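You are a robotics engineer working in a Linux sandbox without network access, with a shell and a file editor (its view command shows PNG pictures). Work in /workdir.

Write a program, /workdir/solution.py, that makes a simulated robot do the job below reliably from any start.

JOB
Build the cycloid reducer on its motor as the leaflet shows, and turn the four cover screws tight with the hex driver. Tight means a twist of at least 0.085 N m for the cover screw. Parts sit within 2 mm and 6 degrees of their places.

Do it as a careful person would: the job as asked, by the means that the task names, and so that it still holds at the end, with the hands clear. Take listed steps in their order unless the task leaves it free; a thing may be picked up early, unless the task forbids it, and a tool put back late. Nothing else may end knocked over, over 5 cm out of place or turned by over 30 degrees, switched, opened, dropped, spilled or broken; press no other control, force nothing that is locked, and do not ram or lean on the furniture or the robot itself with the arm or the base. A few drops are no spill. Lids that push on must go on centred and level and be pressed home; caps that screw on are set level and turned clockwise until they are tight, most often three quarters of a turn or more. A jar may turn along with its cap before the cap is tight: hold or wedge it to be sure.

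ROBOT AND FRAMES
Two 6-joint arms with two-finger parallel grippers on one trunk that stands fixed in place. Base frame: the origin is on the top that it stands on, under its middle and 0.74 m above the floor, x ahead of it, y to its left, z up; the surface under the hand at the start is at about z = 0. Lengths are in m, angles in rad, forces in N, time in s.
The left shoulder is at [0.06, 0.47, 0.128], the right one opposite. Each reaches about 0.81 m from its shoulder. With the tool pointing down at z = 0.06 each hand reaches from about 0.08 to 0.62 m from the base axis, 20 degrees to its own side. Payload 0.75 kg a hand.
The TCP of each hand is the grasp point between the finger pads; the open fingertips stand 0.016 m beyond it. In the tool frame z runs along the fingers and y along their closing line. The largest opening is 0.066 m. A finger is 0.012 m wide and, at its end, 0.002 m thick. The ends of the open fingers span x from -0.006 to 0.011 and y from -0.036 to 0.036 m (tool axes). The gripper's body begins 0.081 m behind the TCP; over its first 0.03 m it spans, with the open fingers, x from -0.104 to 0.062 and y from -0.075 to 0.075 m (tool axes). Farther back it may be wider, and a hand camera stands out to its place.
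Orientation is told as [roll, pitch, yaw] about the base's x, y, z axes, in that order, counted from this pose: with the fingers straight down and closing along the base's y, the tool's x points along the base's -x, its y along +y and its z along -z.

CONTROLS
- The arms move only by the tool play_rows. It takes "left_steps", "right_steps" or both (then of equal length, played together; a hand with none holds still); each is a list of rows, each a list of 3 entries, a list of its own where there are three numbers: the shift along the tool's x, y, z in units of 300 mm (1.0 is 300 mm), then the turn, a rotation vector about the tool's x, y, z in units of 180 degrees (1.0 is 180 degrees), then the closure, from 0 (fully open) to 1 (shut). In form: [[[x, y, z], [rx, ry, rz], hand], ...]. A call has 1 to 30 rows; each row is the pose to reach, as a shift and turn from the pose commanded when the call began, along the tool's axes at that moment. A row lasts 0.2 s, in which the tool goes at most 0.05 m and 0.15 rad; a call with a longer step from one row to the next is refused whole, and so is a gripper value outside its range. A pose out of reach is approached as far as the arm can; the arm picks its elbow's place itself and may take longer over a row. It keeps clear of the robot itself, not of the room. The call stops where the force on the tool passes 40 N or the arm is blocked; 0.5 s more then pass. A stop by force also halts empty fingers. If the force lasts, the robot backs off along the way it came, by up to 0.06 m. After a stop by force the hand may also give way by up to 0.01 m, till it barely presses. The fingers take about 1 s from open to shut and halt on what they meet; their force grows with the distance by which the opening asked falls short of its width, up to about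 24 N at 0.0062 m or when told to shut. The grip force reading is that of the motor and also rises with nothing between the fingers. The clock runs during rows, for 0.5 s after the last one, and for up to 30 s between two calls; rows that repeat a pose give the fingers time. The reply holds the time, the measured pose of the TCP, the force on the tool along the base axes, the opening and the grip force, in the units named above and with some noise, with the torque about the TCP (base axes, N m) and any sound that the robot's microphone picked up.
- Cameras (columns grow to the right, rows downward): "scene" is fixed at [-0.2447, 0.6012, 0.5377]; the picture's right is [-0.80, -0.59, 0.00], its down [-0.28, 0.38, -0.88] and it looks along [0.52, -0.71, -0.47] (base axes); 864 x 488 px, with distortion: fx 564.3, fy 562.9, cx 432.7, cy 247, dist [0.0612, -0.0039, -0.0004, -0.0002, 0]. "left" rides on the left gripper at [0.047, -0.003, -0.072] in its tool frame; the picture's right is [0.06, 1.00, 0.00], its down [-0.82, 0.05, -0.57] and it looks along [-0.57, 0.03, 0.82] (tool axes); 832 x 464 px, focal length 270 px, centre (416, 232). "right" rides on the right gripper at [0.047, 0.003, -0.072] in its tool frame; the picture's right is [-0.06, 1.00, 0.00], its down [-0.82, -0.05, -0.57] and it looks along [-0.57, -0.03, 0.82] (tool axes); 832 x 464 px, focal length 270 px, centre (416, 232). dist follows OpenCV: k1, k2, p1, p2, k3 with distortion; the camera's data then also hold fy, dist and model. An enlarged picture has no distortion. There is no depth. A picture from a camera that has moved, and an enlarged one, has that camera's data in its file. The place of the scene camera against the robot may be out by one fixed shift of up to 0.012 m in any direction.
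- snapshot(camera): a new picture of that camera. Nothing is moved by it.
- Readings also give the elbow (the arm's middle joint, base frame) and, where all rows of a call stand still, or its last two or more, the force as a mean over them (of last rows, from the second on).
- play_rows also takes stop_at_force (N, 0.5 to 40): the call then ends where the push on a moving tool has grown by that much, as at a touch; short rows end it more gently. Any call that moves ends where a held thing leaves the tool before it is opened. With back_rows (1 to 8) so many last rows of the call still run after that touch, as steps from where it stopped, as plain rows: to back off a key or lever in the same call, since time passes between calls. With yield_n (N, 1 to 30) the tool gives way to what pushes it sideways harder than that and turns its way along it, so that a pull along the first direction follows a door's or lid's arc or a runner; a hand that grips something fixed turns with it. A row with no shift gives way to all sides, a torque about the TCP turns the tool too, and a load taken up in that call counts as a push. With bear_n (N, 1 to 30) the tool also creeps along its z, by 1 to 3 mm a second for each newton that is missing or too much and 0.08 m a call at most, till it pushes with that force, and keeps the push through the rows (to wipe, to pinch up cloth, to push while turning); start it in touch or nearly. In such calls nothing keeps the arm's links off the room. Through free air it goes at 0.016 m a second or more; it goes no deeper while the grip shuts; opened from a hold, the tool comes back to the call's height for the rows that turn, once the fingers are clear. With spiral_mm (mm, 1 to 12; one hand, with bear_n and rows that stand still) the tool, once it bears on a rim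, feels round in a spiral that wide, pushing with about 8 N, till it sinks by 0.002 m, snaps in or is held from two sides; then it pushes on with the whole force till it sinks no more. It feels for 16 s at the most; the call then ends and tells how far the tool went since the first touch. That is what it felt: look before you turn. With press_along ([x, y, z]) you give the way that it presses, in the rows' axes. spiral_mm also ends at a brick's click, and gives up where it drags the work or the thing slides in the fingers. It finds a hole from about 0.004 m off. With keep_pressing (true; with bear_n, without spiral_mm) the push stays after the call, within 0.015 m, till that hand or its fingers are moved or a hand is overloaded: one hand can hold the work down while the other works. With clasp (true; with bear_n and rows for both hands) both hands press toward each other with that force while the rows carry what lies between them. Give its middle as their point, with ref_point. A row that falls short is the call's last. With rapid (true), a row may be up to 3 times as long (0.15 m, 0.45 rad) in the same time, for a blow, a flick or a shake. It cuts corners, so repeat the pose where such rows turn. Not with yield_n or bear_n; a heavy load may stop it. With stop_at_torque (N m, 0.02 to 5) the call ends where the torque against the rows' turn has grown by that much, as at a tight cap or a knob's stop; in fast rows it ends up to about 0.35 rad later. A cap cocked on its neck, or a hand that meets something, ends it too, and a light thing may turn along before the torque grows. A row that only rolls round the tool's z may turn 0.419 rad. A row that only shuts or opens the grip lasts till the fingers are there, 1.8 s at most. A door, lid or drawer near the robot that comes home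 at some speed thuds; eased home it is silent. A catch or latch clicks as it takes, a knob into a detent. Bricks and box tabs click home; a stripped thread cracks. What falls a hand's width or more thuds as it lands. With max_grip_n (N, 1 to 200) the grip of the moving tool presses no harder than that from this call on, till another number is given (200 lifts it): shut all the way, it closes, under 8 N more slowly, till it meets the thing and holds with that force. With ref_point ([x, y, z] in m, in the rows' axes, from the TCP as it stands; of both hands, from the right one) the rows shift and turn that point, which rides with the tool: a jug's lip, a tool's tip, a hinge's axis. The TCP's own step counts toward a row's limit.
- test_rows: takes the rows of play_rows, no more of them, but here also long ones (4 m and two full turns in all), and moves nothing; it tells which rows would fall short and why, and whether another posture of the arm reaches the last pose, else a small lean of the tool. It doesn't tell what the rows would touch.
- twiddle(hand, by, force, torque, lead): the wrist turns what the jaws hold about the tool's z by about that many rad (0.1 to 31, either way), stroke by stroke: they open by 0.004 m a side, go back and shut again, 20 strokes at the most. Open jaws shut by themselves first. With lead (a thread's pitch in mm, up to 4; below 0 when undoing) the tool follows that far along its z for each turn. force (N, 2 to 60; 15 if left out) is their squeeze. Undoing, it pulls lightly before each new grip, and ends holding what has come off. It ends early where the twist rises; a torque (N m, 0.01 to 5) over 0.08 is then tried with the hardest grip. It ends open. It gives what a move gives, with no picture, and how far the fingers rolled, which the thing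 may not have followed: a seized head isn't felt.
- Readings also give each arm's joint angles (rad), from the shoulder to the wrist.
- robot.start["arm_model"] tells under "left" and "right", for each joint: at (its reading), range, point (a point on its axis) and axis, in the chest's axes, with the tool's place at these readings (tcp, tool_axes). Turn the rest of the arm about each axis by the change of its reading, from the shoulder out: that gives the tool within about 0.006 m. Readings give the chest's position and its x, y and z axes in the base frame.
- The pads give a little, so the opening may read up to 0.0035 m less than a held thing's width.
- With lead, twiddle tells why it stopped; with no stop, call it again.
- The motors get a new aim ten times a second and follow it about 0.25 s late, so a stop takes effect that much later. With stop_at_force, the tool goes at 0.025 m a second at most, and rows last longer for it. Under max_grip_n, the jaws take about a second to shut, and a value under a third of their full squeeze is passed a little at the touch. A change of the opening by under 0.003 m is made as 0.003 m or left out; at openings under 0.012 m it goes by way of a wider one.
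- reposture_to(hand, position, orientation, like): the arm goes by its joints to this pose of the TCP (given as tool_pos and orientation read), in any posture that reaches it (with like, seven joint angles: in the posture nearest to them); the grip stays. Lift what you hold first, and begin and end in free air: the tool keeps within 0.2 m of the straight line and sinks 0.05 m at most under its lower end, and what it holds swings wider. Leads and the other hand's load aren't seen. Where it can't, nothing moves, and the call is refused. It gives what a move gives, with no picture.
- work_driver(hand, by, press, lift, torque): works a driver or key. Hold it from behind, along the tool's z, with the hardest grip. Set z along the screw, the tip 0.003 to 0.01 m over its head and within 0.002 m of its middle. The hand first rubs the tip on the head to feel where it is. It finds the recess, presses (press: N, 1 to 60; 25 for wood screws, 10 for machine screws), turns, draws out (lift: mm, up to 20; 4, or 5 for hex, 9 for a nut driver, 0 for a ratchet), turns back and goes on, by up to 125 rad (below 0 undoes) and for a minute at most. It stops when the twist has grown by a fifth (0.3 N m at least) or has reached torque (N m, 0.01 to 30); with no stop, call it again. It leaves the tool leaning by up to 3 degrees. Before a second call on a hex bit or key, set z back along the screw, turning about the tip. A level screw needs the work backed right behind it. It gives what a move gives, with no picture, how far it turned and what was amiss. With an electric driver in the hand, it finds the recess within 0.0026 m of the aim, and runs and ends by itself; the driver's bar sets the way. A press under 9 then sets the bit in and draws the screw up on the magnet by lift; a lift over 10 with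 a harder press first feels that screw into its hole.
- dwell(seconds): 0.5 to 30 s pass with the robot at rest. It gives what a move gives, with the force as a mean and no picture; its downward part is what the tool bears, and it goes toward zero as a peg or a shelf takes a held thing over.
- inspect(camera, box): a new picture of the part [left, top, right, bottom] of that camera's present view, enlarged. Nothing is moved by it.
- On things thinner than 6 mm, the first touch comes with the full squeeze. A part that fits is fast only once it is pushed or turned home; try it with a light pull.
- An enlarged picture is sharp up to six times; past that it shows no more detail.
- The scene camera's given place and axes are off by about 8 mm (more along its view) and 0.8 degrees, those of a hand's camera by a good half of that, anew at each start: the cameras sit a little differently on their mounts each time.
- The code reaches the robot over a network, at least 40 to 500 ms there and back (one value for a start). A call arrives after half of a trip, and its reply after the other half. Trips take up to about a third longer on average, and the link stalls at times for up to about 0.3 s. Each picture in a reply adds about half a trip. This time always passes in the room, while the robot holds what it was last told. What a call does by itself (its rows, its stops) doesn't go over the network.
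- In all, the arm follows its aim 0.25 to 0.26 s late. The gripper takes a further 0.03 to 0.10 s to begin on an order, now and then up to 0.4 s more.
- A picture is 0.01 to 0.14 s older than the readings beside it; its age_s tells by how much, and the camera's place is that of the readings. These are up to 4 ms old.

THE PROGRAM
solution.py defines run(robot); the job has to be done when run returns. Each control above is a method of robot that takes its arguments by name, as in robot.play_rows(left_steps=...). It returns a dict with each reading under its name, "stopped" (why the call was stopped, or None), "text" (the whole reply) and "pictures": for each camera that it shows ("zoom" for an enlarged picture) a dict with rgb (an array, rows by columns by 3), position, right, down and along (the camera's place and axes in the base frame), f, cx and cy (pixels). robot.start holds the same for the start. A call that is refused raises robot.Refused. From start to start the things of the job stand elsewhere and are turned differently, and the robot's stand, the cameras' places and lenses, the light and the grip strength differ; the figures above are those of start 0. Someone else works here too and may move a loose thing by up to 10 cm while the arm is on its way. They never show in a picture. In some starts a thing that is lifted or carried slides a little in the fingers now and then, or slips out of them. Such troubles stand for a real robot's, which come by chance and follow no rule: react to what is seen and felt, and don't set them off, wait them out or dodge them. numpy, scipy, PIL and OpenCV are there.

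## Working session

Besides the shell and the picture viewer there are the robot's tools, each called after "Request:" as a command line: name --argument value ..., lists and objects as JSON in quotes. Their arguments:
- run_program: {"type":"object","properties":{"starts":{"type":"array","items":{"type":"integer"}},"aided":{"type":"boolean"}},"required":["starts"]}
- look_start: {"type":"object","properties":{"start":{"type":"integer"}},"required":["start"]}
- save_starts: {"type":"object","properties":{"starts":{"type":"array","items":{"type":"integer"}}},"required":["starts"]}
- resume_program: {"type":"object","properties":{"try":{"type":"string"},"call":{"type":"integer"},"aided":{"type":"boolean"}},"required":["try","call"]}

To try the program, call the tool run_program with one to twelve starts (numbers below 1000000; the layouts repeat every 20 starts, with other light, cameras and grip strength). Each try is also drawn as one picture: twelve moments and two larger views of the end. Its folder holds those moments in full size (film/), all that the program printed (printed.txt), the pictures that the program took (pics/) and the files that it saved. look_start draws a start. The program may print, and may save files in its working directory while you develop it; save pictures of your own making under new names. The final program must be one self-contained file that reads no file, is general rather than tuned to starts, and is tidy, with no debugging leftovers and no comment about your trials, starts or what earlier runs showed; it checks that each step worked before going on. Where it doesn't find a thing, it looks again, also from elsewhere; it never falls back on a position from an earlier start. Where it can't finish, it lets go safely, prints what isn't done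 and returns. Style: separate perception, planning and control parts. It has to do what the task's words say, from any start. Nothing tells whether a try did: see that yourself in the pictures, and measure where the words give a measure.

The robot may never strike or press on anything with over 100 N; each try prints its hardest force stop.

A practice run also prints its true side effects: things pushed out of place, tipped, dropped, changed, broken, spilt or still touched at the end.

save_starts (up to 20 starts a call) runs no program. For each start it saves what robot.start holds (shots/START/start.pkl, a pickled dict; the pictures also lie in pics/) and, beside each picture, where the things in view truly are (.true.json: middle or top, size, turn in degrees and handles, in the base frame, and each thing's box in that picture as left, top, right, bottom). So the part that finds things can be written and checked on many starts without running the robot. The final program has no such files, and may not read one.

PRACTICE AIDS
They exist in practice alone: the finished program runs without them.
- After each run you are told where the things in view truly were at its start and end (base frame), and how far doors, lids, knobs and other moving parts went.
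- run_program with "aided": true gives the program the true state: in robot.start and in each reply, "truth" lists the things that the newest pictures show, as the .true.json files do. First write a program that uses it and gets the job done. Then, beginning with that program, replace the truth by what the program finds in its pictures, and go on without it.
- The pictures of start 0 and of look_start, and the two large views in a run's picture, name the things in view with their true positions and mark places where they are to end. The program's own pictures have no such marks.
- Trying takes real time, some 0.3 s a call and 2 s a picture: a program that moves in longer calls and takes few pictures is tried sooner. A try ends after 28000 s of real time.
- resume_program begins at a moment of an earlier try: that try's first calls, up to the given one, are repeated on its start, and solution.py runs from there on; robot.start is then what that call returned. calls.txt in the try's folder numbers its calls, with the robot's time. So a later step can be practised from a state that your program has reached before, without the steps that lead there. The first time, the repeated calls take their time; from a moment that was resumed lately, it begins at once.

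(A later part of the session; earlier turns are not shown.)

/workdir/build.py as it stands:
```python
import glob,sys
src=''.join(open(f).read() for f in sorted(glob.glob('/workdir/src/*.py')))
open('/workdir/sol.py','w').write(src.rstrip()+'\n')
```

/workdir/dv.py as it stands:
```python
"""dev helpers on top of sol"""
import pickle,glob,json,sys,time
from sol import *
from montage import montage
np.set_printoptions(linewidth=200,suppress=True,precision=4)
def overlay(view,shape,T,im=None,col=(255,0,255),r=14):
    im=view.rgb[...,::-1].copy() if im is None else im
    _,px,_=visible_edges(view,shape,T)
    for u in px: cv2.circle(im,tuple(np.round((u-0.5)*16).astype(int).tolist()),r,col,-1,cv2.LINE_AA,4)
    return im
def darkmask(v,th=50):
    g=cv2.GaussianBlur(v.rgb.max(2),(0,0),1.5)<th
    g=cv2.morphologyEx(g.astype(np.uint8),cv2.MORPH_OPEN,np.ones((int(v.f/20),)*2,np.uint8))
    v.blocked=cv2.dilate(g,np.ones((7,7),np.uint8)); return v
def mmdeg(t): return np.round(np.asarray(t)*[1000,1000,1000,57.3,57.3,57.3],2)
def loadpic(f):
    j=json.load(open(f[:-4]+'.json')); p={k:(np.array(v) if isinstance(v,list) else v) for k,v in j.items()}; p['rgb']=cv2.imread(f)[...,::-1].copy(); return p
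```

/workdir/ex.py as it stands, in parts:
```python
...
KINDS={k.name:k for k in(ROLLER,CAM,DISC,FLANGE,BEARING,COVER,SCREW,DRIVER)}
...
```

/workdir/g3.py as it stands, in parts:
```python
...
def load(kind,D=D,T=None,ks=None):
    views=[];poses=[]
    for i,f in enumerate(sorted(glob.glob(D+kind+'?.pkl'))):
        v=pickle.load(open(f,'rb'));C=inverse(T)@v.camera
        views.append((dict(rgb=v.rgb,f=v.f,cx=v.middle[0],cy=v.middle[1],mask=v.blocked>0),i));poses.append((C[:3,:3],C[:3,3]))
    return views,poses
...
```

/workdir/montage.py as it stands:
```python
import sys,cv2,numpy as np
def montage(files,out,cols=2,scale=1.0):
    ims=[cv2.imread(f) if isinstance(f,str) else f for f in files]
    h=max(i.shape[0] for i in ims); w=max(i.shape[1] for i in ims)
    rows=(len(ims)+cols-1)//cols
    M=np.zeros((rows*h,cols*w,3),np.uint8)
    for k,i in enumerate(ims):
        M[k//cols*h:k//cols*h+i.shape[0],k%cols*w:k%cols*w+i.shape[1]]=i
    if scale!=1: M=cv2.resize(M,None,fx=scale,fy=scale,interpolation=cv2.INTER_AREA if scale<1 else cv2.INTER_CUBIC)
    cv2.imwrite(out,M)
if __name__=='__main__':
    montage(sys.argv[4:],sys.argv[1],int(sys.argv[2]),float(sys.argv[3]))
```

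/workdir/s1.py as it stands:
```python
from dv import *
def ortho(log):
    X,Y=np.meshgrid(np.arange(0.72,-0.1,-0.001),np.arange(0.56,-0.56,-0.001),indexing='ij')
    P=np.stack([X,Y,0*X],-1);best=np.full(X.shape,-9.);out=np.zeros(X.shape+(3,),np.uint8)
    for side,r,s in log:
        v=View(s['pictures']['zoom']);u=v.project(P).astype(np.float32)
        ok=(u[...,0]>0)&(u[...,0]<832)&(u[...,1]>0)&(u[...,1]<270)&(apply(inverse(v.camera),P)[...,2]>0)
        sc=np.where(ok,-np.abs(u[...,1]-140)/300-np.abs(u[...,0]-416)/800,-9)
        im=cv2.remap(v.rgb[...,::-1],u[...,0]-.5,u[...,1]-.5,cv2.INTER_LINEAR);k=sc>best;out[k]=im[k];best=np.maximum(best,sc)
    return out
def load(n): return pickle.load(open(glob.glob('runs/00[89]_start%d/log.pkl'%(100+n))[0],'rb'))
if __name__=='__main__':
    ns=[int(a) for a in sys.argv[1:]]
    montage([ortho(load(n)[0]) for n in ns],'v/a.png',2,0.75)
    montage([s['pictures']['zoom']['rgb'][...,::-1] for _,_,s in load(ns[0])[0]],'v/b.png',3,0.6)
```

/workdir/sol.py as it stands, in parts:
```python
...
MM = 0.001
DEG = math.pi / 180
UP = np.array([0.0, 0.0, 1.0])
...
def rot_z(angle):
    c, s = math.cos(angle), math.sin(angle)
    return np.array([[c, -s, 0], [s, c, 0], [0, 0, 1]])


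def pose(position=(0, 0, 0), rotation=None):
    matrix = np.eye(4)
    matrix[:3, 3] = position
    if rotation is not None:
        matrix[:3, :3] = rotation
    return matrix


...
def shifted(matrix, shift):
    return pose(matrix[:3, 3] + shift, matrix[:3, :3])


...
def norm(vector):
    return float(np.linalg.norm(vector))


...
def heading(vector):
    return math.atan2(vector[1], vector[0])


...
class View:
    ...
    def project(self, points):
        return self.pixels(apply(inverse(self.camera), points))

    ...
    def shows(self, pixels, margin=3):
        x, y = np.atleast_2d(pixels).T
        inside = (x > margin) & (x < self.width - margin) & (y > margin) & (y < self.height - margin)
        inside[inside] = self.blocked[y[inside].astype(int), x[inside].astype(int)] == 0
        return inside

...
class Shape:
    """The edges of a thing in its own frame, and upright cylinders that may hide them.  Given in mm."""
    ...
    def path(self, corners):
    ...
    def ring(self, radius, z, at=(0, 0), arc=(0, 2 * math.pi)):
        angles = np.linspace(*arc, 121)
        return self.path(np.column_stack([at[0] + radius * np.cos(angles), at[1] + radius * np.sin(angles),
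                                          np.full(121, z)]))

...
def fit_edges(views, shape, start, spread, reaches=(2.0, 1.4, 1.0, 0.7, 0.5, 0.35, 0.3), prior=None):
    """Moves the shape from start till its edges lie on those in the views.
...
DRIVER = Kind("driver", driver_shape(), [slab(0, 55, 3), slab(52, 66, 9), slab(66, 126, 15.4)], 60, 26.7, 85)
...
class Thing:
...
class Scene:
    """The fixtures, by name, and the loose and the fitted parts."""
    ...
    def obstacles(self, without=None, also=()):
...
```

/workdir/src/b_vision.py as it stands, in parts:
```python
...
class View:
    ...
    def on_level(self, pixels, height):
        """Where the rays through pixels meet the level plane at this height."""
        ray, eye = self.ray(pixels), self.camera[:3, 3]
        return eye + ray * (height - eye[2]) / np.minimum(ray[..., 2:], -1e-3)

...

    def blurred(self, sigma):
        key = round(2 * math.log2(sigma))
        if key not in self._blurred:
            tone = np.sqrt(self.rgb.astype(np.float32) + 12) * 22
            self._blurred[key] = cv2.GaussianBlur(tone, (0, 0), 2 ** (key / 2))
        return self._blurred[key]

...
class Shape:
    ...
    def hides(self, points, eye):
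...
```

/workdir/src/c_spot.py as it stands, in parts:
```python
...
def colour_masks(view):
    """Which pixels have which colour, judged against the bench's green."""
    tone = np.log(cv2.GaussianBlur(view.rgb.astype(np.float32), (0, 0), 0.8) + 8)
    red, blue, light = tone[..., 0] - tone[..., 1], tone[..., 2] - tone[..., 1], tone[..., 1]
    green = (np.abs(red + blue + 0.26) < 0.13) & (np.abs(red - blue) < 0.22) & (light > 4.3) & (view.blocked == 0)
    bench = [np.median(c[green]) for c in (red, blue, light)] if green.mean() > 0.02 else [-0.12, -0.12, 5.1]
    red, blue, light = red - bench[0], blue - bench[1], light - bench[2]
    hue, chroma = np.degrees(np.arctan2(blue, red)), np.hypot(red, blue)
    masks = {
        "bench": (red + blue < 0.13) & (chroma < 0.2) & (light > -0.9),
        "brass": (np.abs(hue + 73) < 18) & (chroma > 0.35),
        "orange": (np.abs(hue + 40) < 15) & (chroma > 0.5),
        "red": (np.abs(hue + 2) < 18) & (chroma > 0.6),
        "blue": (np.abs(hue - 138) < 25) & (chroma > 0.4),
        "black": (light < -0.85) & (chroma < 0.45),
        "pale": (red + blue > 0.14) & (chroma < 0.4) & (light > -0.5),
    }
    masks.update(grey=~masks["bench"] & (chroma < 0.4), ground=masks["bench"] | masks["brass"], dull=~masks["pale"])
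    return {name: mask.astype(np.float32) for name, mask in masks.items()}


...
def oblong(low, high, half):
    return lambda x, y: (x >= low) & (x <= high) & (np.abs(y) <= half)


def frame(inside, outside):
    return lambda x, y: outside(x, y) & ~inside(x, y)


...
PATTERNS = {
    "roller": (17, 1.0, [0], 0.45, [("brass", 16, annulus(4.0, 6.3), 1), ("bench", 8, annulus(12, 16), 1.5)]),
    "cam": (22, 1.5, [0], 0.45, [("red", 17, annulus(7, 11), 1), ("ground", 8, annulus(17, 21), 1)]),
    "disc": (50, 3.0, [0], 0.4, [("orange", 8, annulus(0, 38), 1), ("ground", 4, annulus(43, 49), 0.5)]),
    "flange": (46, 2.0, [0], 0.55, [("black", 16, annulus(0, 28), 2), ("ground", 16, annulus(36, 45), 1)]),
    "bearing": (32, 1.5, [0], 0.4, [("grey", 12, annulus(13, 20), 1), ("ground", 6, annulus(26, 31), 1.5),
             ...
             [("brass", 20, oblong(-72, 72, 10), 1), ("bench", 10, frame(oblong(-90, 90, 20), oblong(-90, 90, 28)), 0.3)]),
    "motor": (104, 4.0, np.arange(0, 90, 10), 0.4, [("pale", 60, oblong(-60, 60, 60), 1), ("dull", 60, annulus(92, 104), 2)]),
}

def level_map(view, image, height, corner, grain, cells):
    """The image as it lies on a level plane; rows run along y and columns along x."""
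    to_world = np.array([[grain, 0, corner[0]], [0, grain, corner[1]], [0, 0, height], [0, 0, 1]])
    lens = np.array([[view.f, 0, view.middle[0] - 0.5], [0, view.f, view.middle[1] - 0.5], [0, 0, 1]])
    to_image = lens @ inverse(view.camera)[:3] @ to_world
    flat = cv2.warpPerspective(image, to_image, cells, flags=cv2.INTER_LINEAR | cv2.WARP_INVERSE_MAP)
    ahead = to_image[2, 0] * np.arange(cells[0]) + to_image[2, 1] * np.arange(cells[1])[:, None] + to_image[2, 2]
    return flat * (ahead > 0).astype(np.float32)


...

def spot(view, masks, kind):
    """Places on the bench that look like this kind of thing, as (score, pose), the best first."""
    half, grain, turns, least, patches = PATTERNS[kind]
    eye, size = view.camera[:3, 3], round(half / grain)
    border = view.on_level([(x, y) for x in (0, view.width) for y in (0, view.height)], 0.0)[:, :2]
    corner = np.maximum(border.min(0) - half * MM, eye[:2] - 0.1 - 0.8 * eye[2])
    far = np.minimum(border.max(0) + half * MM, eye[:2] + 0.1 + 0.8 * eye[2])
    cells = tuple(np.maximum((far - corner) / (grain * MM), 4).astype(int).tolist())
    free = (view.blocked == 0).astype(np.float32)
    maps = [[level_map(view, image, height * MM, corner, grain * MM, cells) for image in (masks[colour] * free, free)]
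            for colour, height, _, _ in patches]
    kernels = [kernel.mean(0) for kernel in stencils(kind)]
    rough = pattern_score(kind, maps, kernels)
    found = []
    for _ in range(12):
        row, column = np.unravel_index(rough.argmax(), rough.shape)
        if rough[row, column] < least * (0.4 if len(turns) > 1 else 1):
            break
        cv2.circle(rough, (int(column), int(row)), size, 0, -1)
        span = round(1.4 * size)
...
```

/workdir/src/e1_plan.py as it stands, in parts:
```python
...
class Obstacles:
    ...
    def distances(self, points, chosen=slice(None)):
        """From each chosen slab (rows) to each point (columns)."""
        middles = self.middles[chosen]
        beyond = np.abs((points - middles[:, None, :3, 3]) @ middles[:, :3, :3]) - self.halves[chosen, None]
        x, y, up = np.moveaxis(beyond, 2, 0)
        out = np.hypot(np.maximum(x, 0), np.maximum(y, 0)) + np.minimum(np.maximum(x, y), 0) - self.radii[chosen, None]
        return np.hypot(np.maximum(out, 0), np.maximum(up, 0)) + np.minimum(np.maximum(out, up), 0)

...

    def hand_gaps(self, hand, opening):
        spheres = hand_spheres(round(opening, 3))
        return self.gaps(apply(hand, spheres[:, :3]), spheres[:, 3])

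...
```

```bash
cd /workdir
cat s6.py | head -50; cat s3.py | head -30; python3 - <<'EOF'
import pickle,sys
sys.path.insert(0,'/workdir')
from dv import *
d=pickle.load(open('v/svc3.pkl','rb'));print(type(d),len(d),[type(x) for x in d])
print(type(d[0][0]), d[0][0] if not hasattr(d[0][0],'rgb') else vars(d[0][0]).keys())
EOF
```

```text
from s3 import *
import collections
mot=pickle.load(open('v/motors.pkl','rb'));tt=collections.Counter()
for n in range(20):
    res,T=pickle.load(open('v/svc%d.pkl'%n,'rb'));tr=[(k[0],np.array(t['centre'])) for k,t in T];hit={};fp=[];ms=[]
    for side,H,mount,v,d in res:
        m=colour_masks(v)
        for k in PATTERNS:
            t0=time.time();l=spot(v,m,k);tt[k]+=time.time()-t0
            for sc,P in l:
                c=[(norm(P[:2,3]-p[:2]),i) for i,(kk,p) in enumerate(tr) if kk==k]
                if c and min(c)[0]<.012: hit.setdefault(min(c)[1],[]).append(sc)
                elif k=='motor': ms.append((round(sc,2),*np.round(P[:2,3],2).tolist()))
                elif k not in('rack','driver'): fp.append((sc,'%s%.2f(%.2f,%.2f)'%(k,sc,*P[:2,3])))
    print(n,'miss',*['%s(%.2f,%.2f)'%(k,*p[:2]) for m,(k,p) in enumerate(tr) if m not in hit and k!='leaflet'],'| low',*['%s%.2f'%(tr[m][0],max(h)) for m,h in hit.items() if max(h)<0.65],'| fp',len(fp),*[f[1] for f in sorted(fp)[::-1][:3]],'| motor',sorted(ms)[::-1][:2])
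print({k:round(v/200,3) for k,v in tt.items()})
from s1 import *
from devlib import rpy2R
NAMES={'ring roller':'roller','eccentric cam':'cam','cycloid disc':'disc','output flange':'flange','output bearing':'bearing','reducer cover':'cover','cover screw':'screw','stubby hex driver':'driver','leaflet':'leaflet'}
def handpose(r,side): return pose(r[side+'_tool_pos'],rpy2R(r[side+'_orientation']))
def fingerfit(v,H,w):
    return locate([v],finger_shape(w),[shifted(H,d*MM*unit(H[:3,3]-v.camera[:3,3])) for d in(0,-4,4,-8,8,-12,12)],0.02,[.006]*3+[.009]*3,grain=0.7*MM,keep=4)
if __name__=='__main__':
  out={}
  for n in range(20):
    log,sc=load(n);T={}
    for side,r,s in log:
        for t in s['truth']: T[(NAMES[t['name']],tuple(np.round(t['centre'][:2],2)))]=t
    res=[];t0=time.time();fs=[]
    for side,r,s in log:
        v=View(s['pictures']['zoom']);H=handpose(r,side);w=r[side+'_grip_width']
        f=fingerfit(v,H,w);mount=inverse(f.pose)@v.camera;fs.append((f.share,mount[:3,3]*1000))
        v.camera=H@mount;block_fingers(v,H,w);m=colour_masks(v)
        res.append((side,H,mount,v,{k:spot(v,m,k) for k in PATTERNS}))
    print(n,'%.1fs'%(time.time()-t0),np.round([f[0] for f in fs],2),np.round(np.ptp([f[1] for f in fs[:5]],axis=0),1),np.round(np.ptp([f[1] for f in fs[5:]],axis=0),1))
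    for x in res: x[3]._blurred={}
    pickle.dump((res,list(T.items())),open('v/sv%d.pkl'%n,'wb'))
<class 'tuple'> 2 [<class 'list'>, <class 'list'>]
<class 'tuple'> ('left', array([[-0.9114, -0.0021, -0.4115,  0.1607],
       [-0.0064,  0.9999,  0.0091,  0.2211],
       [ 0.4114,  0.0109, -0.9114,  0.3156],
       [ 0.    ,  0.    ,  0.    ,  1.    ]]), array([[ 0.0652, -0.8139, -0.5773,  0.046 ],
       [ 0.9979,  0.0537,  0.0369, -0.0038],
       [ 0.001 , -0.5785,  0.8157, -0.0633],
       [ 0.    ,  0.    ,  0.    ,  1.    ]]), <sol.View object at 0x7fe11efe2900>, {'roller': [(0.9909154176712036, array([[ 1.    , -0.    ,  0.    ,  0.1598],
       [ 0.    ,  1.    ,  0.    ,  0.2083],
       [ 0.    ,  0.    ,  1.    ,  0.    ],
       [ 0.    ,  0.    ,  0.    ,  1.    ]])), (0.9860582947731018, array([[ 1.    , -0.    ,  0.    ,  0.1568],
       [ 0.    ,  1.    ,  0.    ,  0.2463],
       [ 0.    ,  0.    ,  1.    ,  0.    ],
       [ 0.    ,  0.    ,  0.    ,  1.    ]])), (0.9326348304748535, array([[ 1.    , -0.    ,  0.    ,  0.2478],
       [ 0.    ,  1.    ,  0.    ,  0.2513],
       [ 0.    ,  0.    ,  1.    ,  0.    ],
       [ 0.    ,  0.    ,  0.    ,  1.    ]]))], 'cam': [(0.9973777532577515, array([[ 1.    , -0.    ,  0.    ,  0.2228],
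       [ 0.    ,  1.    ,  0.    ,  0.1978],
       [ 0.    ,  0.    ,  1.    ,  0.    ],
       [ 0.    ,  0.    ,  0.    ,  1.    ]]))], 'disc': [(0.8086156845092773, array([[ 1.    , -0.    ,  0.    ,  0.0328],
       [ 0.    ,  1.    ,  0.    ,  0.1383],
       [ 0.    ,  0.    ,  1.    ,  0.    ],
       [ 0.    ,  0.    ,  0.    ,  1.    ]]))], 'flange': [], 'bearing': [(0.7189371585845947, array([[ 1.    , -0.    ,  0.    ,  0.0103],
       [ 0.    ,  1.    ,  0.    , -0.0147],
       [ 0.    ,  0.    ,  1.    ,  0.    ],
       [ 0.    ,  0.    ,  0.    ,  1.    ]])), (0.7079495191574097, array([[ 1.    , -0.    ,  0.    ,  0.0988],
       [ 0.    ,  1.    ,  0.    ,  0.3768],
       [ 0.    ,  0.    ,  1.    ,  0.    ],
       [ 0.    ,  0.    ,  0.    ,  1.    ]])), (0.7025476694107056, array([[ 1.    , -0.    ,  0.    ,  0.0343],
       [ 0.    ,  1.    ,  0.    ,  0.3783],
       [ 0.    ,  0.    ,  1.    ,  0.    ],
       [ 0.    ,  0.    ,  0.    ,  1.    ]])), (0.7012996673583984, array([[ 1.    , -0.    ,  0.    ,  0.0133],
       [ 0.    ,  1.    ,  0.    ,  0.3978],
       [ 0.    ,  0.    ,  1.    ,  0.    ],
       [ 0.    ,  0.    ,  0.    ,  1.    ]])), (0.693173885345459, array([[ 1.    , -0.    ,  0.    ,  0.0088],
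       [ 0.    ,  1.    ,  0.    , -0.0387],
       [ 0.    ,  0.    ,  1.    ,  0.    ],
       [ 0.    ,  0.    ,  0.    ,  1.    ]])), (0.6874849200248718, array([[ 1.    , -0.    ,  0.    , -0.0677],
       [ 0.    ,  1.    ,  0.    ,  0.4248],
       [ 0.    ,  0.    ,  1.    ,  0.    ],
       [ 0.    ,  0.    ,  0.    ,  1.    ]]))], 'cover': [], 'screw': [(0.9606974124908447, array([[ 0.866 , -0.5   ,  0.    ,  0.0668],
       [ 0.5   ,  0.866 ,  0.    ,  0.0483],
       [ 0.    ,  0.    ,  1.    ,  0.    ],
       [ 0.    ,  0.    ,  0.    ,  1.    ]])), (0.8416321277618408, array([[-0.5   , -0.866 ,  0.    , -0.0032],
       [ 0.866 , -0.5   ,  0.    ,  0.3943],
       [ 0.    ,  0.    ,  1.    ,  0.    ],
       [ 0.    ,  0.    ,  0.    ,  1.    ]])), (0.8286312818527222, array([[ 0.2588,  0.9659,  0.    ,  0.2548],
       [-0.9659,  0.2588,  0.    ,  0.0823],
       [ 0.    ,  0.    ,  1.    ,  0.    ],
       [ 0.    ,  0.    ,  0.    ,  1.    ]])), (0.7460321187973022, array([[ 1.    , -0.    ,  0.    ,  0.0318],
       [ 0.    ,  1.    ,  0.    ,  0.3653],
       [ 0.    ,  0.    ,  1.    ,  0.    ],
       [ 0.    ,  0.    ,  0.    ,  1.    ]])), (0.7424437999725342, array([[-1.    , -0.    ,  0.    ,  0.0958],
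       [ 0.    , -1.    ,  0.    ,  0.3633],
       [ 0.    ,  0.    ,  1.    ,  0.    ],
       [ 0.    ,  0.    ,  0.    ,  1.    ]])), (0.7395808696746826, array([[-0.9659, -0.2588,  0.    , -0.0252],
       [ 0.2588, -0.9659,  0.    ,  0.4103],
       [ 0.    ,  0.    ,  1.    ,  0.    ],
       [ 0.    ,  0.    ,  0.    ,  1.    ]])), (0.732708215713501, array([[-0.9659, -0.2588,  0.    , -0.0512],
       [ 0.2588, -0.9659,  0.    ,  0.4123],
       [ 0.    ,  0.    ,  1.    ,  0.    ],
       [ 0.    ,  0.    ,  0.    ,  1.    ]]))], 'driver': [], 'rack': [], 'motor': []})
```

```bash
cd /workdir && cat > u1.py <<'EOF'
from dv import *
n=int(sys.argv[1]);res,T=pickle.load(open('v/svc%d.pkl'%n,'rb'))
ims=[cv2.resize(r[3].rgb[...,::-1],None,fx=.55,fy=.55,interpolation=cv2.INTER_AREA) for r in res]+[np.zeros((255,458,3),np.uint8)]*2
cv2.imwrite('v/m.png',np.vstack([np.hstack(ims[i:i+3]) for i in range(0,12,3)]))
EOF
python3 u1.py 3; python3 - <<'EOF'
import pickle,sys
sys.path.insert(0,'/workdir')
from dv import *
mot=pickle.load(open('v/motors.pkl','rb'))
for n in range(20):
    res,T=pickle.load(open('v/svc%d.pkl'%n,'rb'))
    print(n,np.round(np.array(mot[n]).ravel()[[3,7]] if np.size(mot[n])==16 else mot[n],3),[(k[0][:4],t['centre'][:2],t['yaw']) for k,t in T if k[0] in('driver','leaflet')])
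EOF
```

```text
0 [ 0.32  -0.081] []
1 [0.271 0.07 ] []
2 [ 0.339 -0.029] []
3 [0.319 0.02 ] []
4 [ 0.319 -0.03 ] []
5 [ 0.371 -0.03 ] []
6 [ 0.32 -0.03] []
7 [0.319 0.02 ] [('driv', [0.285, -0.205], -90.0)]
8 [ 0.27  -0.031] [('driv', [0.235, -0.255], -90.0)]
9 [ 0.37 -0.03] []
10 [ 0.321 -0.08 ] []
11 [0.32  0.021] [('driv', [0.285, -0.205], -90.0), ('leaf', [0.584, 0.02], -90.0)]
12 [ 0.369 -0.03 ] []
13 [0.319 0.02 ] [('driv', [0.285, -0.205], -90.0), ('leaf', [0.584, 0.02], -90.0)]
14 [ 0.319 -0.08 ] []
15 [ 0.27  -0.031] []
16 [0.371 0.07 ] []Traceback (most recent call last):
  File "<stdin>", line 7, in <module>
KeyError: 17
```

View /workdir/v/m.png

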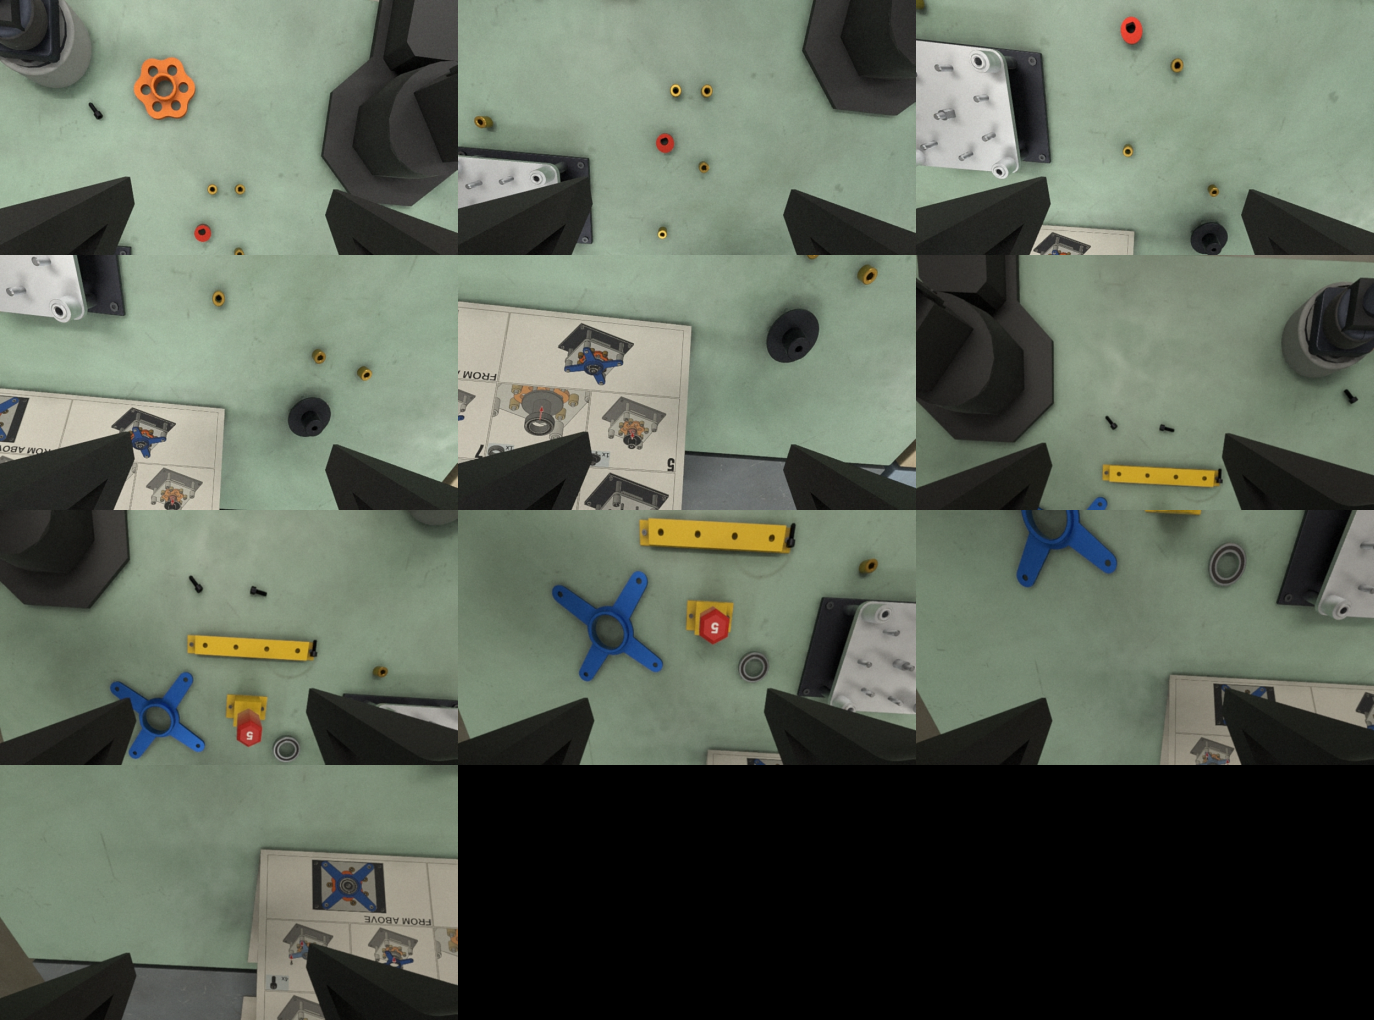

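```bash
cd /workdir && cp -r src v/src_old && python3 - <<'EOF'
s=open('src/c_spot.py').read()
s=s.replace('''    "motor": (104, 4.0,''','''    "leaflet": (240, 5.0, np.arange(-30, 31, 2), 0.3,
                [("pale", 4, oblong(2, 14, 208), 1), ("bench", 0, oblong(-18, -4, 208), 0.5),
                 ("bench", 0, frame(oblong(0, 16, 220), oblong(0, 16, 238)), 1)]),
    "motor": (104, 4.0,''')
old=s[s.index('def spot(view, masks, kind):'):s.index('    kernels = [kernel.mean(0)')]
new='''def spot(views, kind):
    """Places on the bench that look like this kind of thing in the views taken together, as (score, pose)."""
    half, grain, turns, least, patches = PATTERNS[kind]
    size = round(half / grain)
    borders = np.vstack([bench_window(view, half * MM) for view in views])
    corner = borders.min(0)
    cells = tuple(np.maximum((borders.max(0) - corner) / (grain * MM), 4).astype(int).tolist())
    maps = []
    for colour, height, _, _ in patches:
        hits, shown = (sum(level_map(view, view.colours[name], height * MM, corner, grain * MM, cells) for view in views)
                       for name in (colour, "any"))
        maps.append([hits / np.maximum(shown, 1), np.minimum(shown, 1)])
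'''
s=s.replace(old,new)
s=s.replace('''def level_map(''','''def bench_window(view, margin):
    """The least and the greatest x and y of the bench that the view shows from steeply enough."""
    eye = view.camera[:3, 3]
    border = view.on_level([(x, y) for x in (0, view.width) for y in (0, view.height)], 0.0)[:, :2]
    return (np.maximum(border.min(0) - margin, eye[:2] - 0.1 - 0.8 * eye[2]),
            np.minimum(border.max(0) + margin, eye[:2] + 0.1 + 0.8 * eye[2]))


def level_map(''')
s=s.replace('''    return {name: mask.astype(np.float32) for name, mask in masks.items()}''','''    masks["any"] = True
    return {name: (mask & (view.blocked == 0)).astype(np.float32) for name, mask in masks.items()}''')
open('src/c_spot.py','w').write(s)
s=open('src/b_vision.py').read()
s=s.replace('''    def blurred(self, sigma):''','''    @functools.cached_property
    def colours(self):
        return colour_masks(self)

    def blurred(self, sigma):''')
open('src/b_vision.py','w').write(s)
s=open('src/e1_plan.py').read()
s=s.replace('''    def hand_gaps(''','''    def hides(self, point, eye):
        return self.distances(point + np.linspace(0, 1, 60)[:, None] ** 2 * (eye - point)).min() < 0

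    def hand_gaps(''')
open('src/e1_plan.py','w').write(s)
EOF
python3 build.py; cat > u2.py <<'EOF'
from dv import *
MOT={0:(.32,-.08),10:(.32,-.08),14:(.32,-.08),1:(.27,.07),3:(.32,.02),7:(.32,.02),11:(.32,.02),13:(.32,.02),4:(.32,-.03),6:(.32,-.03),18:(.32,-.03),19:(.32,-.03),5:(.37,-.03),9:(.37,-.03),12:(.37,-.03),2:(.37,-.03),8:(.27,-.03),15:(.27,-.03),16:(.37,.07),17:(.27,.02)}
def load(n):
    res,T=pickle.load(open('v/svc%d.pkl'%n,'rb'));return [r[3] for r in res],[(k[0],t) for k,t in T],pose([*MOT[n],.06],rot_z(-math.pi/2))
if __name__=='__main__':
  for n in range(20):
    V,T,M=load(n);t0=time.time();o=[]
    for k in('motor','leaflet','rack','driver'):
        o.append(k[:4]+' '+' '.join('%.2f(%.3f,%.3f,%.0f)'%(s,*p[:2,3],heading(p[:3,0])/DEG) for s,p in spot(V,k)[:2]))
    print(n,MOT[n],*o,[(t['centre'][:2],t['yaw']) for k,t in T if k=='leaflet'],'%.1fs'%(time.time()-t0))
EOF
python3 u2.py
```

```text
0 (0.32, -0.08) moto 0.95(0.321,-0.075,80) leaf 0.97(0.483,-0.014,0) rack 1.00(0.201,-0.306,90) driv 0.96(0.283,-0.305,0) [] 1.8s
1 (0.27, 0.07) moto 0.96(0.271,0.070,0) 0.40(0.487,-0.118,40) leaf 0.97(0.422,0.063,0) 0.40(0.667,-0.407,8) rack 0.99(0.151,-0.159,90) driv 0.96(0.235,-0.157,0) [] 1.9s
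2 (0.37, -0.03) moto 0.96(0.370,-0.030,0) 0.58(0.590,0.098,50) leaf 0.97(0.540,-0.089,-2) rack 1.00(0.250,-0.256,90) driv 0.96(0.334,-0.252,0) [] 1.6s
3 (0.32, 0.02) moto 0.96(0.320,0.019,80) leaf 0.98(0.490,0.021,0) rack 1.00(0.200,-0.208,90) driv 0.94(0.282,-0.204,0) [] 1.5s
4 (0.32, -0.03) moto 0.94(0.319,-0.032,0) 0.41(0.527,0.148,50) leaf 0.96(0.472,-0.034,-2) rack 1.00(0.201,-0.257,90) driv 0.98(0.283,-0.252,0) [] 1.6s
5 (0.37, -0.03) moto 0.94(0.370,-0.029,0) leaf 0.98(0.539,-0.032,0) rack 1.00(0.249,-0.259,90) driv 0.97(0.338,-0.255,0) [] 2.1s
6 (0.32, -0.03) moto 0.95(0.322,-0.029,80) leaf 0.93(0.474,-0.018,-4) rack 1.00(0.198,-0.258,90) driv 0.97(0.284,-0.255,0) [] 1.5s
7 (0.32, 0.02) moto 0.94(0.320,0.017,10) leaf 0.97(0.486,0.041,0) rack 1.00(0.199,-0.207,90) driv 0.95(0.284,-0.203,0) [] 1.5s
8 (0.27, -0.03) moto 0.97(0.272,-0.032,80) leaf 0.95(0.437,-0.012,0) rack 1.00(0.150,-0.257,90) driv 0.97(0.234,-0.254,0) [] 1.9s
9 (0.37, -0.03) moto 0.93(0.364,-0.028,80) 0.54(0.552,0.080,40) leaf 0.93(0.502,-0.100,4) rack 1.00(0.247,-0.256,90) driv 0.96(0.334,-0.255,0) [] 1.5s
10 (0.32, -0.08) moto 0.97(0.321,-0.082,0) 0.63(0.545,0.098,40) leaf 1.00(0.486,-0.086,0) rack 1.00(0.198,-0.308,90) driv 0.96(0.285,-0.304,0) 0.69(0.155,-0.052,0) [] 1.6s
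11 (0.32, 0.02) moto 0.93(0.321,0.020,0) leaf 1.00(0.488,0.022,0) rack 1.00(0.200,-0.207,90) driv 0.98(0.283,-0.204,0) 0.61(0.405,0.062,0) [([0.584, 0.02], -90.0)] 1.6s
12 (0.37, -0.03) moto 0.96(0.372,-0.028,10) 0.43(0.588,0.148,70) leaf 1.00(0.539,-0.028,0) 0.37(-0.081,-0.173,2) rack 1.00(0.248,-0.258,90) driv 0.97(0.332,-0.254,0) [] 2.0s
13 (0.32, 0.02) moto 0.96(0.318,0.021,0) leaf 0.97(0.487,0.018,0) rack 1.00(0.201,-0.203,90) driv 0.96(0.282,-0.204,0) [([0.584, 0.02], -90.0)] 1.9s
14 (0.32, -0.08) moto 0.95(0.320,-0.079,0) 0.48(0.548,0.125,40) leaf 0.94(0.489,-0.063,0) rack 1.00(0.201,-0.307,90) driv 0.96(0.284,-0.303,0) [] 1.7s
15 (0.27, -0.03) moto 0.96(0.271,-0.032,80) leaf 0.89(0.435,0.015,-4) rack 1.00(0.149,-0.256,90) driv 0.97(0.233,-0.256,0) [] 1.6s
16 (0.37, 0.07) moto 0.94(0.369,0.072,0) 0.56(0.593,-0.108,50) leaf 1.00(0.540,0.068,0) rack 1.00(0.249,-0.160,90) driv 0.97(0.333,-0.154,0) [] 1.8s
17 (0.27, 0.02) moto 0.96(0.272,0.023,80) leaf 0.96(0.434,0.024,0) 0.37(0.664,0.509,-8) rack 1.00(0.151,-0.209,90) driv 0.94(0.236,-0.205,0) [([0.534, 0.02], -90.0)] 2.1s
18 (0.32, -0.03) moto 0.96(0.319,-0.031,0) leaf 0.93(0.478,0.032,4) 0.35(0.708,-0.408,-8) rack 1.00(0.198,-0.256,90) driv 0.98(0.283,-0.255,0) [] 1.9s
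19 (0.32, -0.03) moto 0.95(0.319,-0.029,0) leaf 0.99(0.485,-0.027,0) rack 1.00(0.201,-0.256,90) driv 0.97(0.283,-0.254,0) [] 1.8s
```

```bash
cd /workdir && cat > u3.py <<'EOF'
from u2 import *
from ex import KINDS
CNT=dict(roller=7,screw=4)
for n in range(20):
    V,T,M=load(n);t0=time.time();S=Scene();S.fixtures=dict(motor=M,leaflet=spot(V,'leaflet')[0][1],rack=spot(V,'rack')[0][1]);D=spot(V,'driver')[0][1]
    S.fixtures['stand']=pose(D[:3,3],S.fixtures['rack'][:3,:3]);S.things=[Thing(DRIVER,shifted(D,.004*UP))];O=S.obstacles();o=[]
    for k in list(KINDS.values())[:-1]:
        tr=[np.array(t['centre'][:2]) for kk,t in T if kk==k.name];hit={};fp=[]
        for s,p in spot(V,k.name):
            P=p[:3,3]+.005*UP;eyes=[v.camera[:3,3] for v in V if v.shows(v.project(P))[0]]
            if all(O.hides(P,e) for e in eyes): continue
            d=[norm(p[:2,3]-x) for x in tr]
            if d and min(d)<.012: hit[int(np.argmin(d))]=(s,min(d))
            else: fp.append('%.2f(%.2f,%.2f)'%(s,*p[:2,3]))
        o.append('%s %d/%d %.2f %.0fmm %s'%(k.name[:3],len(hit),len(tr),min([h[0] for h in hit.values()]+[1]),1000*max([h[1] for h in hit.values()]+[0]),' '.join(fp[:2])))
    print(n,'|'.join(o),'%.1fs'%(time.time()-t0))
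EOF
python3 u3.py
```

```text
0 rol 7/7 0.79 1mm |cam 1/1 1.00 0mm |dis 1/1 0.76 1mm |fla 1/1 0.70 2mm |bea 1/1 1.00 1mm |cov 1/1 0.99 2mm |scr 4/4 0.90 1mm  3.5s
1 rol 7/7 0.72 3mm |cam 1/1 0.98 1mm |dis 1/1 0.71 1mm |fla 1/1 1.00 3mm |bea 1/1 1.00 0mm |cov 1/1 0.98 1mm |scr 4/4 0.83 1mm  3.6s
2 rol 7/7 0.87 1mm |cam 1/1 1.00 0mm |dis 1/1 0.72 1mm |fla 1/1 0.72 0mm |bea 1/1 1.00 0mm |cov 1/1 0.98 1mm |scr 4/4 0.91 1mm  3.3s
3 rol 7/7 0.91 1mm |cam 1/1 0.99 1mm |dis 1/1 0.71 1mm |fla 1/1 1.00 2mm |bea 1/1 0.99 0mm |cov 1/1 0.97 2mm |scr 3/4 0.82 2mm  3.1s
4 rol 7/7 0.61 3mm |cam 1/1 0.94 0mm |dis 1/1 0.72 2mm |fla 1/1 1.00 2mm |bea 1/1 1.00 1mm |cov 1/1 0.97 1mm |scr 4/4 0.90 2mm  3.4s
5 rol 7/7 0.87 1mm |cam 1/1 0.95 1mm |dis 1/1 0.74 1mm |fla 1/1 0.61 2mm |bea 1/1 0.77 2mm |cov 1/1 0.97 2mm |scr 4/4 0.83 1mm  4.0s
6 rol 7/7 0.95 1mm |cam 1/1 1.00 0mm |dis 1/1 0.74 2mm |fla 1/1 0.99 0mm |bea 1/1 1.00 1mm |cov 1/1 0.99 0mm |scr 4/4 0.87 2mm  3.3s
7 rol 7/7 0.74 2mm |cam 1/1 0.99 0mm |dis 1/1 0.72 2mm |fla 1/1 0.73 3mm |bea 1/1 0.90 1mm |cov 1/1 0.97 2mm |scr 4/4 0.86 1mm  3.4s
8 rol 7/7 0.73 2mm |cam 1/1 0.90 1mm |dis 1/1 0.73 1mm |fla 1/1 1.00 3mm |bea 1/1 1.00 0mm |cov 1/1 0.97 2mm |scr 4/4 0.80 1mm  3.7s
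9 rol 7/7 0.81 3mm |cam 1/1 0.99 1mm |dis 1/1 0.75 1mm |fla 1/1 1.00 1mm |bea 1/1 0.98 1mm |cov 1/1 0.96 1mm |scr 4/4 0.91 1mm  3.2s
10 rol 7/7 0.63 3mm |cam 1/1 0.96 1mm |dis 1/1 0.72 2mm |fla 1/1 0.79 4mm |bea 1/1 1.00 1mm |cov 1/1 0.99 2mm |scr 4/4 0.87 1mm  3.4s
11 rol 7/7 0.67 3mm |cam 1/1 0.88 1mm |dis 1/1 0.80 1mm |fla 1/1 0.60 1mm |bea 1/1 1.00 2mm |cov 1/1 0.96 1mm |scr 4/4 0.84 1mm  3.1s
12 rol 7/7 0.87 1mm |cam 1/1 0.99 1mm |dis 1/1 0.75 2mm |fla 1/1 0.71 2mm |bea 1/1 0.97 1mm |cov 1/1 0.98 3mm |scr 4/4 0.78 2mm  3.5s
13 rol 7/7 0.62 2mm |cam 1/1 0.99 1mm |dis 1/1 0.73 1mm |fla 1/1 0.75 1mm |bea 1/1 0.99 1mm |cov 1/1 0.98 1mm |scr 4/4 0.83 1mm  3.3s
14 rol 7/7 0.53 3mm |cam 1/1 0.91 2mm |dis 1/1 0.74 1mm |fla 1/1 0.71 2mm |bea 1/1 1.00 1mm |cov 1/1 0.99 1mm |scr 4/4 0.81 1mm  3.3s
15 rol 7/7 0.72 1mm |cam 1/1 1.00 1mm |dis 1/1 0.70 1mm |fla 1/1 0.98 3mm |bea 1/1 1.00 1mm |cov 1/1 0.98 1mm |scr 4/4 0.89 2mm  3.0s
16 rol 7/7 0.91 1mm |cam 1/1 0.99 1mm |dis 1/1 0.75 1mm |fla 1/1 0.95 1mm |bea 1/1 0.98 3mm |cov 1/1 0.95 0mm |scr 4/4 0.81 2mm  3.1s
17 rol 7/7 0.67 2mm |cam 1/1 0.99 2mm |dis 1/1 0.79 1mm |fla 1/1 1.00 1mm |bea 1/1 1.00 0mm |cov 1/1 0.98 1mm |scr 4/4 0.90 1mm  3.3s
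18 rol 7/7 0.75 3mm |cam 1/1 1.00 1mm |dis 1/1 0.76 1mm |fla 1/1 0.59 2mm |bea 1/1 0.77 2mm |cov 1/1 0.99 3mm |scr 4/4 0.65 2mm  3.3s
19 rol 7/7 0.73 3mm |cam 1/1 0.99 0mm |dis 1/1 0.82 1mm |fla 0/1 1.00 0mm |bea 1/1 0.98 1mm |cov 1/1 0.98 0mm |scr 4/4 0.89 1mm  3.3s
```

```bash
cd /workdir && cat > u4.py <<'EOF'
from u2 import *
ims=[]
for n,k,idx in((3,'screw',None),(1,'screw',None),(19,'flange',None)):
    V,T,M=load(n);R=spot(V,'rack')[0][1]
    ts=[t for kk,t in T if kk==k];t=min(ts,key=lambda t:norm(np.array(t['centre'][:2])-R[:2,3]));print(n,t,R[:2,3])
    P=np.array(t['centre']);c=0
    for v in V:
        u=v.project(P)
        if v.shows(u)[0] and c<3:
            r=45 if k=='screw' else 110;c+=1
            im=cv2.getRectSubPix(v.rgb[...,::-1].copy(),(2*r,2*r),tuple(map(float,u)));ims.append(cv2.resize(im,(360,360),interpolation=cv2.INTER_CUBIC))
    ims+=[np.zeros((360,360,3),np.uint8)]*(3-c)
cv2.imwrite('v/m.png',np.vstack([np.hstack(ims[i:i+3]) for i in range(0,9,3)]))
EOF
python3 u4.py
```

```text
3 {'name': 'cover screw', 'centre': [0.131, -0.201, 0.004], 'size': [0.01, 0.01, 0.022], 'yaw': 19.0, 'tilt': 81, 'foot_top_z': [-0.004, 0.012]} [ 0.1996 -0.2084]
1 {'name': 'cover screw', 'centre': [0.171, -0.219, 0.004], 'size': [0.01, 0.01, 0.022], 'yaw': -72.0, 'tilt': 81, 'foot_top_z': [-0.004, 0.012]} [ 0.1509 -0.1588]
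19 {'name': 'output flange', 'centre': [0.359, 0.148, 0.025], 'size': [0.06, 0.06, 0.05], 'yaw': -117.0, 'tilt': 0, 'foot_top_z': [0.0, 0.05]} [ 0.2008 -0.2561]
```

View /workdir/v/m.png

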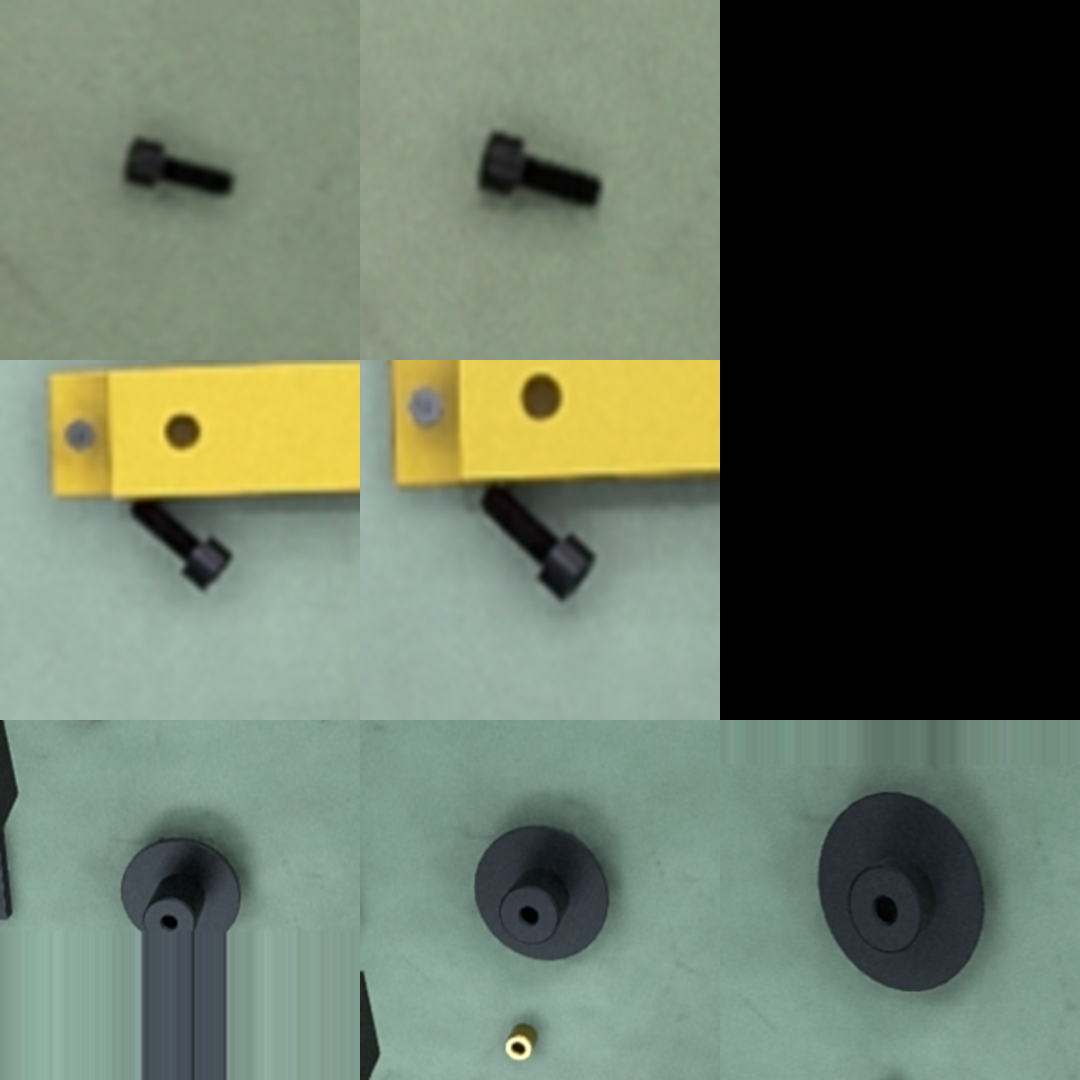

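```bash
cd /workdir && cat > u4.py <<'EOF'
from u2 import *
ims=[]
V,T,M=load(3);R=spot(V,'rack')[0][1]
ts=[t for kk,t in T if kk=='screw'];t=min(ts,key=lambda t:abs(t['centre'][0]-R[0,3]));print(t,R[:2,3])
P=np.array(t['centre']);c=0
for v in V:
    u=v.project(P)
    if v.shows(u)[0] and c<3:
        r=45;c+=1
        im=cv2.getRectSubPix(v.rgb[...,::-1].copy(),(2*r,2*r),tuple(map(float,u)));ims.append(cv2.resize(im,(400,400),interpolation=cv2.INTER_CUBIC))
cv2.imwrite('v/m.png',np.hstack(ims))
# measure the rack: parametric
from scipy.optimize import minimize
def rack(a,b,h,c,f):
    s=Shape(1.5)
    s.path([[a,b,h],[-a,b,h],[-a,-b,h],[a,-b,h],[a,b,h]])
    for e in(-1,1): s.path([[e*a,b,f],[e*c,b,f],[e*c,-b,f],[e*a,-b,f]])
    for x in(-63,-21,21,63): s.ring(3.3,h,(x,0))
    return s
for n in(1,3,5):
    V,T,M=load(n);R=spot(V,'rack')[0][1];print(n,np.round(R[:2,3]-M[:2,3],4))
EOF
python3 u4.py; grep -n "rack" g*.py | head
```

```text
{'name': 'cover screw', 'centre': [0.196, -0.119, 0.008], 'size': [0.01, 0.01, 0.022], 'yaw': 100.0, 'tilt': 80, 'foot_top_z': [-0.001, 0.017]} [ 0.1996 -0.2084]
1 [-0.1191 -0.2288]
3 [-0.1204 -0.2284]
5 [-0.1214 -0.2295]
g5.py:11:print('rack h0',tri([('stand0',px(969,441,1,1)),('stand2',px(315,787,0,2)),('stand4',px(1267,735,2,2))])*1000,tri([('stand2',px(436,689,0,2)),('stand4',px(1247,886,2,2))])*1000)
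```

View /workdir/v/m.png

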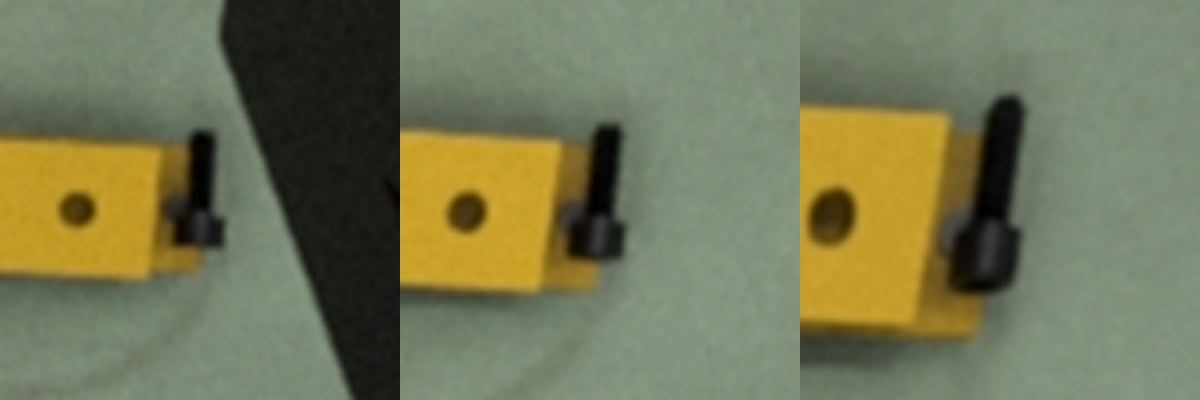

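```bash
cd /workdir && cat > u5.py <<'EOF'
from u2 import *
def rack(a,b,h,c,f):
    s=Shape(1.5)
    s.path([[a,b,h],[-a,b,h],[-a,-b,h],[a,-b,h],[a,b,h]])
    for e in(-1,1): s.path([[e*a,b,f],[e*c,b,f],[e*c,-b,f],[e*a,-b,f]])
    for x in(-63,-21,21,63): s.ring(3.3,h,(x,0))
    return s
for n in(1,5,9):
    V,T,M=load(n);R=spot(V,'rack')[0][1];V=[v for v in V if v.shows(v.project(R[:3,3]))[0]];p=[80,11.5,15,92,4]
    def sc(p): 
        f=fit_edges(V,rack(*p),R,[.005,.005,.00001,.0001,.0001,.03],(3,2,1.5,1,1,.8));return f.share,f.pose
    for it in range(2):
        for i,ds in((2,(-6,-4,-2,0,2,4,6,8)),(0,(-2,-1,0,1,2)),(1,(-1,-.5,0,.5,1)),(3,(-2,-1,0,1,2)),(4,(-1,0,1))):
            p[i]+=max(ds,key=lambda d:sc(p[:i]+[p[i]+d]+p[i+1:])[0])
    print(n,len(V),p,sc(p)[0],sc(p)[1][:2,3]-M[:2,3])
EOF
python3 u5.py
```

```text
1 2 [80, 12.0, 13, 90, 3] 0.8626865671641791 [-0.1201 -0.225 ]
5 2 [80, 12.0, 23, 89, 6] 0.7005649717514124 [-0.1193 -0.2266]
9 2 [80, 12.0, 15, 94, 4] 0.8126684636118598 [-0.1206 -0.2248]
```

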